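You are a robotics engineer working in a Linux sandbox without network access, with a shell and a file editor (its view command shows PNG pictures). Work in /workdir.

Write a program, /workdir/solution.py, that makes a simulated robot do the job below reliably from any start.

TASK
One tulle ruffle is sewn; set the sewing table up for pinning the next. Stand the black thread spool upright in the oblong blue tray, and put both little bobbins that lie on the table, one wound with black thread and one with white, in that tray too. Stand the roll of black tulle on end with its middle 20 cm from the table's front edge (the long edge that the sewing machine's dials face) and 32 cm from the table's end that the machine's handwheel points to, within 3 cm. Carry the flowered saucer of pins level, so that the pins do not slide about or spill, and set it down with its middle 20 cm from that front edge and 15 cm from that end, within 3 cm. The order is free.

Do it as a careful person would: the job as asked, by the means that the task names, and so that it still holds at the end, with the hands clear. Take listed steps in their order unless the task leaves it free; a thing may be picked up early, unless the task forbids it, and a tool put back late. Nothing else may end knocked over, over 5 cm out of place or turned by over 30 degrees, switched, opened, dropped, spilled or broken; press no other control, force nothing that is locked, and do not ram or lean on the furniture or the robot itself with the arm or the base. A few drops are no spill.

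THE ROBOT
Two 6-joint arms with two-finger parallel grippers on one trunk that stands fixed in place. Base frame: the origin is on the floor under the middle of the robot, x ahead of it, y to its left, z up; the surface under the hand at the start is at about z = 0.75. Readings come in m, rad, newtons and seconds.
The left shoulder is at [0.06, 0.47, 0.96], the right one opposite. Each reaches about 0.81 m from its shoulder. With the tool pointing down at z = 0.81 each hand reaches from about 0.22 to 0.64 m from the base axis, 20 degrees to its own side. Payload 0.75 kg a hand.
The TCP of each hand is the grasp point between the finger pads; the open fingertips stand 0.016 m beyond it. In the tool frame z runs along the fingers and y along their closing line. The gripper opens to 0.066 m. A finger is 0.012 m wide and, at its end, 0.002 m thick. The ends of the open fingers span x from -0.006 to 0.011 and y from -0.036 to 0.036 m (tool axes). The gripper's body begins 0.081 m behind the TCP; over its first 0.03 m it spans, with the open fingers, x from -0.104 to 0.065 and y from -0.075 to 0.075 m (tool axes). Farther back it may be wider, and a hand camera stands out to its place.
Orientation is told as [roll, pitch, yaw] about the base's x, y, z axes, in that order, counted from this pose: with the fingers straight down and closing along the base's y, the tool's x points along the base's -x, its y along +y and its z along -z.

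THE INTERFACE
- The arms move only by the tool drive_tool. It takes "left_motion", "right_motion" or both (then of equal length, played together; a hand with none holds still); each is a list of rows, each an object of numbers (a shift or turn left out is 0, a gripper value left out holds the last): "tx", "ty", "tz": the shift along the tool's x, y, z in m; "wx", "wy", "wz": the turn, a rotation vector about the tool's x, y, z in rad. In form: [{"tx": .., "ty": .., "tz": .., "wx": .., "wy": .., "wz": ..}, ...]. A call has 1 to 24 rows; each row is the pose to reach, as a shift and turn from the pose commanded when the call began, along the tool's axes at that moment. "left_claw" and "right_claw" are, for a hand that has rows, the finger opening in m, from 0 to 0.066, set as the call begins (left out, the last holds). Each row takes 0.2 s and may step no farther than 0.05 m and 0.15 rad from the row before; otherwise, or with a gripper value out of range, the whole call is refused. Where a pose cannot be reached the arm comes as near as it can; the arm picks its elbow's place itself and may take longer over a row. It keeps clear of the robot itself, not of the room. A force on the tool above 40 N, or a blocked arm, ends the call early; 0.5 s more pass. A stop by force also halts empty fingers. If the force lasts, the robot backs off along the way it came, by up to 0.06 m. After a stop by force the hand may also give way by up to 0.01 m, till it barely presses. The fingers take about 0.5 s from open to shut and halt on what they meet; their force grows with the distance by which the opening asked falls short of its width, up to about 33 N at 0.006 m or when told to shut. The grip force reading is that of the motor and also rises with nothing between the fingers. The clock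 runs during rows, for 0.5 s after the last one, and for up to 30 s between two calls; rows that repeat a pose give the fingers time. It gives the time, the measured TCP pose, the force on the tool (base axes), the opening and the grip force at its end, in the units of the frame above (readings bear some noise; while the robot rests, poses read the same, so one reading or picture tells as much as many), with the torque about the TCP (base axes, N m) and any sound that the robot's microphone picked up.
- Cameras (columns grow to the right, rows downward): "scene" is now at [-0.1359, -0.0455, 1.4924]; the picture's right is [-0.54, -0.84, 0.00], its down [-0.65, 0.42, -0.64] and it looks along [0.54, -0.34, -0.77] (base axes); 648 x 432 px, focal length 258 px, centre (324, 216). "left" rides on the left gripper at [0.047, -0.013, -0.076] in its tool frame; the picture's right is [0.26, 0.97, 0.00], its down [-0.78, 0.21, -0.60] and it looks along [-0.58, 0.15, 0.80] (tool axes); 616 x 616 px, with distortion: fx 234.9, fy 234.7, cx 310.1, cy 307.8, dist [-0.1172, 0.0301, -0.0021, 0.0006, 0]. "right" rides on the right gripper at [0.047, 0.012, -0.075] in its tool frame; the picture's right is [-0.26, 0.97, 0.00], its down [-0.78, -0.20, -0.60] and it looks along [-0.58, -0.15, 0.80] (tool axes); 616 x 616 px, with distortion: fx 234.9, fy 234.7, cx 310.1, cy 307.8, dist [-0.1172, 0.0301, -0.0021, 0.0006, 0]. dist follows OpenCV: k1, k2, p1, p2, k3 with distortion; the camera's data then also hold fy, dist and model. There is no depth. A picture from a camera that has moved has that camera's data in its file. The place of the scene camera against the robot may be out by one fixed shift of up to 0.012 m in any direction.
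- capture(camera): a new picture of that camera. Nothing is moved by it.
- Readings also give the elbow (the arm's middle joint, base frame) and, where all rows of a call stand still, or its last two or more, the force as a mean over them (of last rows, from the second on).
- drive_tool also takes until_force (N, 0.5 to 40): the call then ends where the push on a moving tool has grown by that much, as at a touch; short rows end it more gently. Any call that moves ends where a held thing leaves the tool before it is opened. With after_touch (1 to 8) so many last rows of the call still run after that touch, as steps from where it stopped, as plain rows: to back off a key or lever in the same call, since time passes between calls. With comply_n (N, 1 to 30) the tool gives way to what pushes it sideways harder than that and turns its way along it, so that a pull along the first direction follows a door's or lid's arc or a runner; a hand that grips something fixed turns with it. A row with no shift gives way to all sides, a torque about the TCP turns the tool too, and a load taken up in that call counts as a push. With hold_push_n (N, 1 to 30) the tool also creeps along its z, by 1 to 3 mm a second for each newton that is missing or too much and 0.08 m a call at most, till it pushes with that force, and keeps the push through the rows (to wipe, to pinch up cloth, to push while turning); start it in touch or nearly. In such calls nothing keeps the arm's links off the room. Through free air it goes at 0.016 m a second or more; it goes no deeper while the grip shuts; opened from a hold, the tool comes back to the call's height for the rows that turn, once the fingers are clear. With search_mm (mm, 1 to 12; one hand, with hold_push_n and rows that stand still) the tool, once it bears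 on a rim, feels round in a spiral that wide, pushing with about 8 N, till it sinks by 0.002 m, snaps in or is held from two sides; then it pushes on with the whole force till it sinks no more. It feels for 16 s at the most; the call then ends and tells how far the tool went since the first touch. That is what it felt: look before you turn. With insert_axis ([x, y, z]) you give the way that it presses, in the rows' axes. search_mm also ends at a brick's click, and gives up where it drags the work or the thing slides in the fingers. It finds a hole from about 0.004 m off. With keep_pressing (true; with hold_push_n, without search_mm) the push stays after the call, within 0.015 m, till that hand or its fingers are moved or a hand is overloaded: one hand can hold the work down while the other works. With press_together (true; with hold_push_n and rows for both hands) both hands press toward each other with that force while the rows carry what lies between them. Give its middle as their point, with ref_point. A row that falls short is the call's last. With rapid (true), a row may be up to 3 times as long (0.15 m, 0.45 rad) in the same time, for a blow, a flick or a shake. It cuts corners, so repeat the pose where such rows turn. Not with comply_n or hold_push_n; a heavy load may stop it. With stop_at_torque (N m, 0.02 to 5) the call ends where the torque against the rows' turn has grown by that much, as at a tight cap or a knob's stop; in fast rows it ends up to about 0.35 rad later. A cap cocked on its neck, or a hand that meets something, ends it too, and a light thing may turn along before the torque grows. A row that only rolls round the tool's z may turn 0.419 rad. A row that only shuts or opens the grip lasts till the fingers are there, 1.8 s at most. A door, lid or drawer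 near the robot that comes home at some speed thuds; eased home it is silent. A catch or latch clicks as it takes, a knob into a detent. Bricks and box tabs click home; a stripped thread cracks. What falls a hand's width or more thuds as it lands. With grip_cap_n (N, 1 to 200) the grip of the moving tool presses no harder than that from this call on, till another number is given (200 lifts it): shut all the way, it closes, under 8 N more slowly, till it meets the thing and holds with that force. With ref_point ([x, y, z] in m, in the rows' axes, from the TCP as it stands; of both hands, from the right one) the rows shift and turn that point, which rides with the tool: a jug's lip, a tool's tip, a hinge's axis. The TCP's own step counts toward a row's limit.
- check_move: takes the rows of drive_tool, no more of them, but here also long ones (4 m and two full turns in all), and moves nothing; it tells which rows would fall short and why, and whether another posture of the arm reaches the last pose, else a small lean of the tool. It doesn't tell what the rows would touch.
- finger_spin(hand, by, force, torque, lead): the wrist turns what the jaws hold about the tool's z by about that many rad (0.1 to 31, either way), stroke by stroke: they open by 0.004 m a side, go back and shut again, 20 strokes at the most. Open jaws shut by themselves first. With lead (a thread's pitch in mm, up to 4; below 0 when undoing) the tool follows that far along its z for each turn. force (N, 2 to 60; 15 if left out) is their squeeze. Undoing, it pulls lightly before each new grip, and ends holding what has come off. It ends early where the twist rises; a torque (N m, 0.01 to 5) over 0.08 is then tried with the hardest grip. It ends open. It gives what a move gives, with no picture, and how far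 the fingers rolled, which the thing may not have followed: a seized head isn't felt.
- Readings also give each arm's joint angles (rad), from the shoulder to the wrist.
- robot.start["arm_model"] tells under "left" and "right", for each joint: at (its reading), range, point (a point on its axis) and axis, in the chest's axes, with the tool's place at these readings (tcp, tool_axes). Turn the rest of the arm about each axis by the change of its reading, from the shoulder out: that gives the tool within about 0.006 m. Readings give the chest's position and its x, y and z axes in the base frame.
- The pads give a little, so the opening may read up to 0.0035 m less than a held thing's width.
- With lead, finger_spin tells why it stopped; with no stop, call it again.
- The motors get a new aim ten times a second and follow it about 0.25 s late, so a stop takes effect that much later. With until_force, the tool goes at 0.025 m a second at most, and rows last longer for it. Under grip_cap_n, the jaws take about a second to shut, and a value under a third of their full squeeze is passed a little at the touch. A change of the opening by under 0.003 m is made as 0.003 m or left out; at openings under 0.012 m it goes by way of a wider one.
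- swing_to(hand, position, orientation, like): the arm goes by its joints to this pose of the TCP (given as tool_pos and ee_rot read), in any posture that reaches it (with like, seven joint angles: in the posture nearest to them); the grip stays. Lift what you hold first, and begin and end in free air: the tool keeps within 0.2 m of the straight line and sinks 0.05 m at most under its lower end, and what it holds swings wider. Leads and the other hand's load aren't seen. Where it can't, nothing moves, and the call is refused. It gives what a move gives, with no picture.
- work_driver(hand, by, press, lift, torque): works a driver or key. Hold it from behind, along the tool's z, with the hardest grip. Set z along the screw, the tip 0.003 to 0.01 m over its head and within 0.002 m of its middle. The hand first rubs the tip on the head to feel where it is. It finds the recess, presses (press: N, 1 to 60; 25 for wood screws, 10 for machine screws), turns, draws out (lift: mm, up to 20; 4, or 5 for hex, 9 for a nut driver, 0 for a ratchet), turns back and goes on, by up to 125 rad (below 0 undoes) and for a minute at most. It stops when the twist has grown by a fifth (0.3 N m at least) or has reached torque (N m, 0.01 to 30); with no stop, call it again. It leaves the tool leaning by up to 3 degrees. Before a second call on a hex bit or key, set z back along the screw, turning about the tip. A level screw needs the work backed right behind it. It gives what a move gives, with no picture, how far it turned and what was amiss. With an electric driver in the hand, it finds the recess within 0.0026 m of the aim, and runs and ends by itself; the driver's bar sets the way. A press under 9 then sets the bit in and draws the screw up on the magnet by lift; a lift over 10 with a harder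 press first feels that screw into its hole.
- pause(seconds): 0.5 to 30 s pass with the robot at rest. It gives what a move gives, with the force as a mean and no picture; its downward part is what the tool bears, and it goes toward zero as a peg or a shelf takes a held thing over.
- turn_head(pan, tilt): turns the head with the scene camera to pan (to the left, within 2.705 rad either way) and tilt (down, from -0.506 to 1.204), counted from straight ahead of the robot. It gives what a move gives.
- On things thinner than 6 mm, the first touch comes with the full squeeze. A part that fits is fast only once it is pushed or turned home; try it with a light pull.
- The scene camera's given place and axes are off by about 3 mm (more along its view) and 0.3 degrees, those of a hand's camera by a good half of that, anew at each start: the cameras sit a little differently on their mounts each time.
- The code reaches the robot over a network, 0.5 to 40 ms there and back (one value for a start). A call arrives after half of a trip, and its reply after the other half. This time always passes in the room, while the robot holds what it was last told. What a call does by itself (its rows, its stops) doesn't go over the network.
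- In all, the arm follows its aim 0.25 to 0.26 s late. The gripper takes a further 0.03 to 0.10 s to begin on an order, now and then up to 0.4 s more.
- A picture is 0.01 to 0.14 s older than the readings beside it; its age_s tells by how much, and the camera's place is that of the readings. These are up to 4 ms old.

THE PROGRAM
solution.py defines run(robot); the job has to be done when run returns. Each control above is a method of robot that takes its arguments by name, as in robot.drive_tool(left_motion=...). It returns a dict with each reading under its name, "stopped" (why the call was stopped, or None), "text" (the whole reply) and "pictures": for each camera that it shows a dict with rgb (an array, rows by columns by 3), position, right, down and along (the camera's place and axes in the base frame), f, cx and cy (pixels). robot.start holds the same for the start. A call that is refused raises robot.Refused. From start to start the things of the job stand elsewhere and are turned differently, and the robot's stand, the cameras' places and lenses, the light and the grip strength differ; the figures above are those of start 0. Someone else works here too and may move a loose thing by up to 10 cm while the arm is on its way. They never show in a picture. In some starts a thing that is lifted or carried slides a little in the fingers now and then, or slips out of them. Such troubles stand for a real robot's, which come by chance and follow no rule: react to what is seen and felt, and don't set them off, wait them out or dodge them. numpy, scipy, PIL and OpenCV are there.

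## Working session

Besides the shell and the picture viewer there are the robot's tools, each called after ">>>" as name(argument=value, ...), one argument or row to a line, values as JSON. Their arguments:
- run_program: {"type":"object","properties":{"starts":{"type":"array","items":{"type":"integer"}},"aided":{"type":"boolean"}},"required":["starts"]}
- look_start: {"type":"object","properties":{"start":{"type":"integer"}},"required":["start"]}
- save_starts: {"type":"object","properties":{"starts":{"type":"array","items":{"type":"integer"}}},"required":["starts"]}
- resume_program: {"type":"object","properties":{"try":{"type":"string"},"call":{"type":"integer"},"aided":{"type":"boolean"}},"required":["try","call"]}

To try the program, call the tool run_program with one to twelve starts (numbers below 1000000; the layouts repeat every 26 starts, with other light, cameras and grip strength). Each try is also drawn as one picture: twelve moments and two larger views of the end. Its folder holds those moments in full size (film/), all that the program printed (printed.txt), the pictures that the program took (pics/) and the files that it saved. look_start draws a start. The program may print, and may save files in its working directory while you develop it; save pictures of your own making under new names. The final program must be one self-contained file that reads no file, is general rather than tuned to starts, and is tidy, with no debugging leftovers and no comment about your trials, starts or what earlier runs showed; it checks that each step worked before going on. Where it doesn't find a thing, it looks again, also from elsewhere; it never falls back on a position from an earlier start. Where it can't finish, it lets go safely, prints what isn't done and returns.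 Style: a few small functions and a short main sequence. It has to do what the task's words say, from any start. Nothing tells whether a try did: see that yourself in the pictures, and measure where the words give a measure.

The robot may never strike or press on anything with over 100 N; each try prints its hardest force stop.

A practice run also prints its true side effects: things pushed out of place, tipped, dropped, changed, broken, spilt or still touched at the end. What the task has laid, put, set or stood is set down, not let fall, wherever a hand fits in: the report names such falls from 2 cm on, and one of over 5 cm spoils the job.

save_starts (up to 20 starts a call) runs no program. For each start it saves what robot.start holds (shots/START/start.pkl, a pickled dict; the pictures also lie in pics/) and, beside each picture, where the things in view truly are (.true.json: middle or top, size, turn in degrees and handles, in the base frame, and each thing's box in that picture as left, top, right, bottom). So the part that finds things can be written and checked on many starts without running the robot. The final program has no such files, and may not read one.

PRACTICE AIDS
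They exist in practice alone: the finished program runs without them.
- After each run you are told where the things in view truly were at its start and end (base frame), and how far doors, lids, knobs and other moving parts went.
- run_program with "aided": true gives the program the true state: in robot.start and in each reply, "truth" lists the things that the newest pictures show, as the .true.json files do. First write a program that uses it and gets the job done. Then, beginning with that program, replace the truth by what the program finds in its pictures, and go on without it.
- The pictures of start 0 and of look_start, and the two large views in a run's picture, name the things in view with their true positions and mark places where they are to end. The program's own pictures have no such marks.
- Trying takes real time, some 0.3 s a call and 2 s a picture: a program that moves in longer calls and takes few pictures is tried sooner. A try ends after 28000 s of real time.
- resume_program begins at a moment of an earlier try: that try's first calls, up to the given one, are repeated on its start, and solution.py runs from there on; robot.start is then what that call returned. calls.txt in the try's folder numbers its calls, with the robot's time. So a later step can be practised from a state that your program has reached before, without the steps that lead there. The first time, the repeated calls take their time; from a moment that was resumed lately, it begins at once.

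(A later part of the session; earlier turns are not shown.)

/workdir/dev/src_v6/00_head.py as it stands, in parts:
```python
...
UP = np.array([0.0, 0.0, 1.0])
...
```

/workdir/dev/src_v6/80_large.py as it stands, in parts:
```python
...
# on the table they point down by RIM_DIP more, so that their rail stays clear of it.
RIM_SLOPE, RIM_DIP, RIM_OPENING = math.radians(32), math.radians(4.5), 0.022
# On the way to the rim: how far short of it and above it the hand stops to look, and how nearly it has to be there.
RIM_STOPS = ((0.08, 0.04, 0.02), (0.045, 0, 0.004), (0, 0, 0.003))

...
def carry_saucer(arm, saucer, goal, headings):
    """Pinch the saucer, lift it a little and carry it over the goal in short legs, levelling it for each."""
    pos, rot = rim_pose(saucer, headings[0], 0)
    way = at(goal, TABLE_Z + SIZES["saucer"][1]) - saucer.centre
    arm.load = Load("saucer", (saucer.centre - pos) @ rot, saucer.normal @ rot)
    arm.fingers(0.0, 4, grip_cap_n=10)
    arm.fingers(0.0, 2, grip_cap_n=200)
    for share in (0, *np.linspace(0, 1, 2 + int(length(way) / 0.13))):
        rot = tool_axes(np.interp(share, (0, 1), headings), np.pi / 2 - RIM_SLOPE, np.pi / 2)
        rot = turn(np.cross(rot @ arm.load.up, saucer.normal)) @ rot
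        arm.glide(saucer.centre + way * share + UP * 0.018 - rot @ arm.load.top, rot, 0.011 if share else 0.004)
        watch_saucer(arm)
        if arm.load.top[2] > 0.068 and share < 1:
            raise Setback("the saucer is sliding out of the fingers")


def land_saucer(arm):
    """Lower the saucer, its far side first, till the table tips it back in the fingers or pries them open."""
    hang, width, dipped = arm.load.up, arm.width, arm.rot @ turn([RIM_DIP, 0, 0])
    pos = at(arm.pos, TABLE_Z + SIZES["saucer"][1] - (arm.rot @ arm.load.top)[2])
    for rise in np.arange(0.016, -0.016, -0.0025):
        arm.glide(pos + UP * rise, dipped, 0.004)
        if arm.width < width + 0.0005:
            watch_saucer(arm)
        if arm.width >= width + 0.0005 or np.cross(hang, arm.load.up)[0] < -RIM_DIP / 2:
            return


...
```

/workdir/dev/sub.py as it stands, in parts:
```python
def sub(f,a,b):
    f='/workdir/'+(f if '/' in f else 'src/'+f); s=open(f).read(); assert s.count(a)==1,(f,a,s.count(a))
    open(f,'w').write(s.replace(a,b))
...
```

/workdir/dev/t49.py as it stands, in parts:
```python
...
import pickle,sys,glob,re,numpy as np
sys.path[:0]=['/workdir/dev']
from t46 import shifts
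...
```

```bash
cd /workdir; cp -r src dev/src_v7; python3 - <<'EOF'
import sys
sys.path[:0]=['/workdir/dev']
from sub import sub
sub('80_large.py',"RIM_SLOPE, RIM_DIP, RIM_OPENING = math.radians(32), math.radians(4.5), 0.022\n","RIM_SLOPE, RIM_DIP, RIM_OPENING = math.radians(32), math.radians(4.5), 0.022\nSAUCER_LIFT = 0.023\n")
sub('80_large.py',"way * share + UP * 0.018 -","way * share + UP * SAUCER_LIFT -")
sub('80_large.py',"np.arange(0.016, -0.016, -0.0025)","np.arange(SAUCER_LIFT - 0.004, -0.016, -0.0025)")
sub('80_large.py',"< -RIM_DIP / 2:","< -RIM_DIP / 3:")
EOF
./build.sh dev; cat src/50_table.py src/70_tray.py src/90_main.py
```

```text
# ---------------------------------------------------------------- the table and what is on it

SMALL_AREA = np.array([0.15, -0.5]), np.array([0.62, 0.48])
LARGE_AREA = np.array([0.15, -0.68]), np.array([0.98, 0.12])
EDGE_INSET, SLANT_NOISE = 0.004, 0.015  # an edge shows this far out in a picture (m), and up to this much aslant (rad)
BARE_DEPTH = 0.25  # farther from the front edge lie the cloth and the machine
CARRY_HEIGHT = 0.018
ROLL_BERTH = 0.035  # a touch tips the roll, so a passing hand gives it this much more room
# Poses from which a hand looks for small things: side, x, y, heading and lean (degrees). The first three give an overview.
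LOOKOUTS = (("left", 0.31, 0.22, 0, 8), ("left", 0.3, 0.06, 0, 0), ("right", 0.3, -0.16, 0, 0), ("right", 0.3, -0.06, 40, 0),
            ("right", 0.26, -0.12, 80, -15), ("right", 0.45, -0.2, 20, 15), ("right", 0.33, -0.3, 0, 0),
            ("left", 0.3, 0.12, -80, -15), ("left", 0.34, 0.18, -80, 15), ("left", 0.34, 0.18, -40, -15),
            ("left", 0.42, 0.24, 40, -15), ("left", 0.34, 0.33, 0, 0))
Sight = namedtuple("Sight", "view tray loose inside")


class Table:
    """The robot at the table, and where it last saw each thing. Things in the tray are kept in the tray's axes."""

    def __init__(self, robot):
        self.robot = robot
        self.arms = {side: Arm(robot, side) for side in ("right", "left")}
        self.corner = self.tray = self.roll = self.saucer = self.head = None
        self.loose, self.contents = [], []
        self.shunned, self.lookouts = [], itertools.cycle(LOOKOUTS)

    def place(self, from_front, from_end):
        foot, yaw = self.corner
        return foot + turn(UP * yaw) @ (from_front, from_end, 0)

    def from_tray(self, local):
        return self.tray.foot + local @ turn(UP * self.tray.yaw).T

    def to_tray(self, point):
        return (point - self.tray.foot) @ turn(UP * self.tray.yaw)

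    def blocks(self, but=None, plate=BASE_PLATE):
        """What is in the way, apart from the thing whose top is at `but`."""
        things = [(thing.kind, thing.top) for thing in self.loose] + [("roll", self.roll), ("saucer", self.saucer)]
        blocks = [plate] + [block_of(kind, top) for kind, top in things if top is not None and top is not but]
        if self.tray:
            blocks += tray_walls(self.tray) + [block_of(thing.kind, self.from_tray(thing.top)) for thing in self.contents]
        return blocks

    def berth(self):
        return [] if self.roll is None else [block_of("roll", self.roll, ROLL_BERTH)]

    def move(self, arm, pos, heading, lean):
        """Travel with one arm, the other being parked."""
        self.park(self.arms["left" if arm.side == "right" else "right"])
        self.travel(arm, pos, heading, lean)

    def travel(self, arm, pos, heading, lean):
        """A load is carried slowly and low, an empty hand above the small things."""
        shape, load, blocks = hand_points(arm.width), arm.load, self.blocks() + self.berth()
        if load:
            lowest = TABLE_Z + CARRY_HEIGHT + SIZES[load.kind][1] - load.top @ load.up
            travel(arm, pos, heading, lean, np.r_[shape, load_points(load)], blocks, lowest, 0.018)
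        else:
            travel(arm, pos, heading, lean, shape, blocks, TABLE_Z + 0.11)

    def park(self, arm, swing=False):
        pos = np.array([0.25, 0.56 * arm.sign, 1.02])
        heading = arm.bearing(pos)
        if swing:
            arm.swing(pos, tool_axes(heading, 0))
        elif length(arm.pos - pos) > 0.04:
            self.travel(arm, pos, heading, 0)

    def scene(self, pan, tilt):
        if self.head != (pan, tilt):
            self.robot.turn_head(pan=pan, tilt=tilt)
            self.head = pan, tilt
        return capture(self.robot, "scene")

    def look(self, arm):
        """Bring the tray and the small things up to date from a hand's picture. Returns the picture and what it shows."""
        view = arm.view()
        reach = 0.06 + view.pos[2] - TABLE_Z
        low, high = np.maximum(arm.pos[:2] - reach, SMALL_AREA[0]), np.minimum(arm.pos[:2] + reach, SMALL_AREA[1])
        tray = find_tray(view, low, high, self.tray) if not self.tray or length((arm.pos - self.tray.foot)[:2]) < 0.11 else None
        self.tray = tray or self.tray
        loose, inside = [], []
        for thing in find_small(view, low, high):
            if arm.load and length(unit(thing.top - view.pos) - unit(arm.pos + arm.rot @ arm.load.top - view.pos)) < 0.12:
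                continue
            if not self.tray or (np.abs(self.to_tray(thing.top)[:2]) > TRAY_HALF).any():
                loose.append(thing)
            elif tray:
                inside.append(thing._replace(top=self.to_tray(thing.top)))
        self.loose, self.contents = merged(self.loose, loose, 0.05), merged(self.contents, inside, 0.02)
        return Sight(view, tray, self.loose[:len(loose)], self.contents[:len(inside)])


def merged(old, new, within):
    """The newly seen things, then those of the old that they don't stand for."""
    fresh, matches = list(new), {}
    pairs = sorted((length((a.top - b.top)[:2]) + 0.025 * ({a.wanted, b.wanted} == {True, False}), i, j)
                   for i, a in enumerate(new) for j, b in enumerate(old) if a.kind == b.kind)
    for distance, i, j in pairs:
        if distance < within and j not in matches and i not in matches.values():
            matches[j] = i
            if new[i].wanted is None:
                fresh[i] = new[i]._replace(wanted=old[j].wanted)
    return fresh + [thing for j, thing in enumerate(old) if j not in matches]


def park_arms(table, swing=False):
    for arm in table.arms.values():
        table.park(arm, swing)
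    return True


def survey(table, need):
    """Look over the table with the head's camera, from other angles too while need() gives None. Returns need()."""
    park_arms(table)
    for pan, tilt in ((-0.35, 0.85), (-0.1, 0.95), (-0.6, 0.75)):
        view = table.scene(pan, tilt)
        table.tray = table.tray or find_tray(view, *SMALL_AREA)
        saucer = find_saucer(view, *LARGE_AREA)
        table.saucer = saucer and view.onto(saucer.centre, TABLE_Z + SIZES["saucer"][1])
        table.roll = spot_roll(view, *LARGE_AREA)
        if need() is not None:
            break
    return need()


def find_corner(table):
    """Where the table's front edge meets its end, as the head's camera sees them, and how the table is turned."""
    survey(table, lambda: table.roll)
    front = end = None
    for pan, tilt in ((-0.35, 0.85), (-0.6, 0.75), (-0.15, 0.7)):
        end = end or find_table_edge(table.scene(pan, tilt), (0.35, -0.85), (0.9, -0.2), TABLE_Z, 1)
    for y, pan, tilt in ((0.22, 0.9, 0.75), (0.1, 1.1, 0.65), (0.35, 0.7, 0.85)):
        if not front:
            table.move(table.arms["left"], np.array([0.31, y, 0.95]), 0, 0.25)
            front = find_table_edge(table.scene(pan, tilt), (0.0, 0.72), (0.4, 1.1), TABLE_Z - TOP_THICKNESS, 0)
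    if not (front and end):
        raise Setback("the table's edges were not found")
    yaw = end[1] if abs(end[1]) > SLANT_NOISE else 0.0
    back, leftward = along(yaw), along(yaw + np.pi / 2)
    table.corner = at(back * (front[0] @ back + EDGE_INSET) + leftward * (end[0] @ leftward + EDGE_INSET), TABLE_Z), yaw
    return True


# ---------------------------------------------------------------- bobbins and spool

RELAY = np.array([0.3, 0.0, TABLE_Z])  # both hands reach the table round here
# Looks into the tray: the hand's swivel, the spot along the tray that it looks at, and how far beyond that it stands.
TRAY_LOOKS = ((0, 0, 0.02), (0.5, 0.035, 0.04), (-0.5, -0.035, 0.04), (0, 0, 0.055))


def look_from(table, arm, pos, heading, lean):
    """Look with a hand from a pose, or from higher up if that is too near the roll."""
    while clearance(pos, tool_axes(heading, lean), hand_points(0.066), table.berth()) < 0:
        pos = pos + 0.01 * UP
    table.move(arm, pos, heading, lean)
    if not arm.load and arm.width < 0.06:
        arm.fingers(0.066, 2)
    return table.look(arm)


def look_out(table, need, most=len(LOOKOUTS)):
    """Go from one lookout to the next while need() gives None. Returns need()."""
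    for _ in range(most):
        if need() is None:
            side, x, y, *attitude = next(table.lookouts)
            look_from(table, table.arms[side], np.array([x, y, 0.95]), *np.radians(attitude))
    return need()


def look_into_tray(table, arm, swivel, spot, beyond):
    """Look at the tray from a little beyond it, where the fingers don't hide it; at a far one, with the hand leant."""
    heading = max(arm.bearing(table.tray.foot), -0.3) + swivel
    for lean in np.radians([0, 8, 16, 24, 32]):
        pos = table.from_tray(np.array([0, spot, 0.13])) + (beyond - 0.12 * lean) * along(heading)
        if arm.stretch(pos, tool_axes(heading, lean)) < MAX_STRETCH:
            return look_from(table, arm, pos, heading, lean)
    return Sight(None, None, [], [])


def tray_places(table, kind):
    """Places on the tray's floor, with a cost. Bobbins keep away from the place that is meant for the spool."""
    local = plane((-0.012, -0.03), (0.0121, 0.0301), TABLE_Z, 0.003).reshape(-1, 3) * [1, 1, 0] + UP * TRAY_FLOOR
    off = length(local[:, :2] - (-0.006, 0))
    return table.from_tray(local), 10 * np.maximum(1 - off / 0.035, 0) if kind == "bobbin" else 5 * off


def put_in_tray(table, arm):
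    """Carry the load over the tray, look at both, and set it down on the floor."""
    (heading, lean), kind, seen_from_above = arm.attitude(), arm.load.kind, None
    for attempt, look in enumerate(TRAY_LOOKS):
        stance = put_stance(table, arm, arm.load, *tray_places(table, kind), lean, heading)
        if not stance:
            raise Setback(f"the {arm.side} hand finds no room in the tray")
        heading, rot = stance.heading, tool_axes(stance.heading, lean)
        spot = table.to_tray(stance.pos + rot @ arm.load.top)
        sight = look_from(table, arm, stance.pos + UP * 0.024, heading, lean)
        check_grip(arm)
        measure_load(arm, sight.view)
        pos = table.from_tray(spot) - rot @ arm.load.top
        if (sight.tray or seen_from_above) and length(pos - stance.pos) < 0.018:
            arm.glide(pos + UP * 0.02, rot, 0.01)
            lower(arm, pos, rot)
            measure_load(arm, arm.view())
            if table.to_tray(arm.pos + arm.rot @ arm.load.top)[2] < spot[2] + 0.007 + 0.0015 * attempt:
                table.contents.append(Thing(kind, table.to_tray(let_go(arm)), True))
                return
            arm.glide(arm.pos + UP * 0.02, rot, 0.006)
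            sight = sight._replace(tray=None)
        seen_from_above = not sight.tray and look_into_tray(table, arm, *look).tray
    raise Setback(f"the {kind} did not get down to the tray's floor")


def find_again(table, arm, kind, top):
    """Where the top of a bobbin or of the black spool is now, near where it was; None if it isn't seen there."""
    sight = table.look(arm)
    table.loose = [thing for thing in table.loose if thing.top is not top]
    near = [thing for thing in sight.loose if thing.kind == kind and length((thing.top - top)[:2]) < 0.04]
    if near:
        return min((thing.top for thing in near if thing.wanted), key=lambda other: length(other - top), default=None)
    return next(iter(find_flanges(sight.view, top - 0.02, top + 0.02, top[2], SIZES[kind][0], 0.45)), None)


def plan_relay(table, kind, top, bar):
    """A transfer to the middle of the table, if that and the next one to the tray cost clearly less than bar."""
    relay = bar > 6 and plan_transfer(table, kind, top, free_places(table, kind, RELAY, 0.12, but=top))
    onward = relay and plan_transfer(table, kind, relay.end, tray_places(table, kind))
    return relay if onward and relay.cost + onward.cost + 3.5 < bar else None


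def fetch(table, thing):
    """Take a bobbin or the spool to the tray, or first to where the other hand reaches it. False if no hand can."""
    kind, top, _ = thing
    direct = plan_transfer(table, kind, top, tray_places(table, kind))
    relay = plan_relay(table, kind, top, direct.cost if direct else np.inf)
    if not (direct or relay):
        return False
    _, arm, stance, end = relay or direct
    top = pick_up(table, arm, kind, top, stance, lambda near: find_again(table, arm, kind, near))
    table.loose = [other for other in table.loose if other.top is not top]
    arm.glide(arm.pos + backward(arm.rot) * CARRY_HEIGHT, step=0.008)
    if relay:
        table.loose.append(thing._replace(top=set_on_table(table, arm, free_places(table, kind, end, 0.009))))
    else:
        put_in_tray(table, arm)
    return True


def missing_from_tray(table):
    """The kinds of thing that the tray still lacks, as seen from several sides if need be."""
    arms = sorted(table.arms.values(), key=lambda arm: length(arm.shoulder - table.tray.foot) + 0.1 * length(arm.pos - table.tray.foot))
    expected, seen, found = len(table.contents), [], False
    for arm, look in itertools.product(arms, TRAY_LOOKS):
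        sight = look_into_tray(table, arm, *look)
        seen, found = merged(seen, sight.inside, 0.02), found or sight.tray
        if found and len(seen) >= (3 if any(thing.kind == "spool" for thing in seen) else expected):
            break
    table.contents = seen
    if not found:
        table.tray = None
        raise Setback("the tray is not where it was")
    count = {kind: sum(thing.kind == kind and thing.wanted is not False for thing in seen) for kind in ("bobbin", "spool")}
    return ["bobbin"] * (2 - count["bobbin"]) + ["spool"] * (1 - count["spool"])


def loose_of(table, kind):
    return [thing for thing in table.loose if thing.kind == kind and thing.wanted]


def fill_tray(table):
    """True if the tray holds all three things; else fetch one of them."""
    if not table.loose and not table.contents:
        look_out(table, lambda: None, 3)
    if not (table.tray or survey(table, lambda: table.tray) or look_out(table, lambda: table.tray)):
        raise Setback("the tray was not found")
    missing = missing_from_tray(table)
    if missing:
        look_out(table, lambda: loose_of(table, missing[0]) or None)
        if any(fetch(table, thing) for kind in dict.fromkeys(missing) for thing in loose_of(table, kind)):
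            return False
    table.loose = [thing for thing in table.loose if not thing.wanted]
    if missing:
        raise Setback(f"no {missing[0]} was found that a hand gets at")
    return True


# ---------------------------------------------------------------- the job

def recover(table):
    """Set down whatever is held and take the hands up."""
    for arm in table.arms.values():
        if arm.rot[2, 2] > -0.7:  # a hand is turned this far up only at the saucer
            leave_saucer(table, arm)
        elif arm.load and holds(arm):
            kind = arm.load.kind
            top = set_on_table(table, arm, free_places(table, kind, arm.pos, 0.09))
            if kind == "roll":
                table.roll = top
            else:
                table.loose.append(Thing(kind, top, True))
        elif arm.load:
            let_go(arm)
        elif arm.pos[2] < TABLE_Z + 0.1:
            arm.glide(at(arm.pos, TABLE_Z + 0.11), step=0.012)


def persist(table, step):
    """Repeat a step till it finds its work done, recovering from setbacks. Returns how many goes that took, or None."""
    setbacks = 0
    for goes in range(1, 16):
        try:
            recover(table)
            if step(table):
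                return goes
        except (Setback, table.robot.Refused, ValueError, cv2.error) as setback:
            print("Setback:", setback)
            setbacks += 1
            if setbacks > 6:
                break
    return None


def run(robot):
    table = Table(robot)
    persist(table, lambda table: park_arms(table, swing=True))
    steps = {"bobbins and spool into the tray": fill_tray, "roll to its place": place_roll, "saucer to its place": place_saucer}
    goes = dict.fromkeys(steps)
    if persist(table, find_corner):
        for _ in range(3):
            goes = {name: persist(table, step) for name, step in steps.items()}
            if set(goes.values()) <= {1, None}:
                break
    if not persist(table, park_arms):
        print("Not done: taking the hands clear")
    for name in steps:
        if not goes[name]:
            print("Not done:", name)
```

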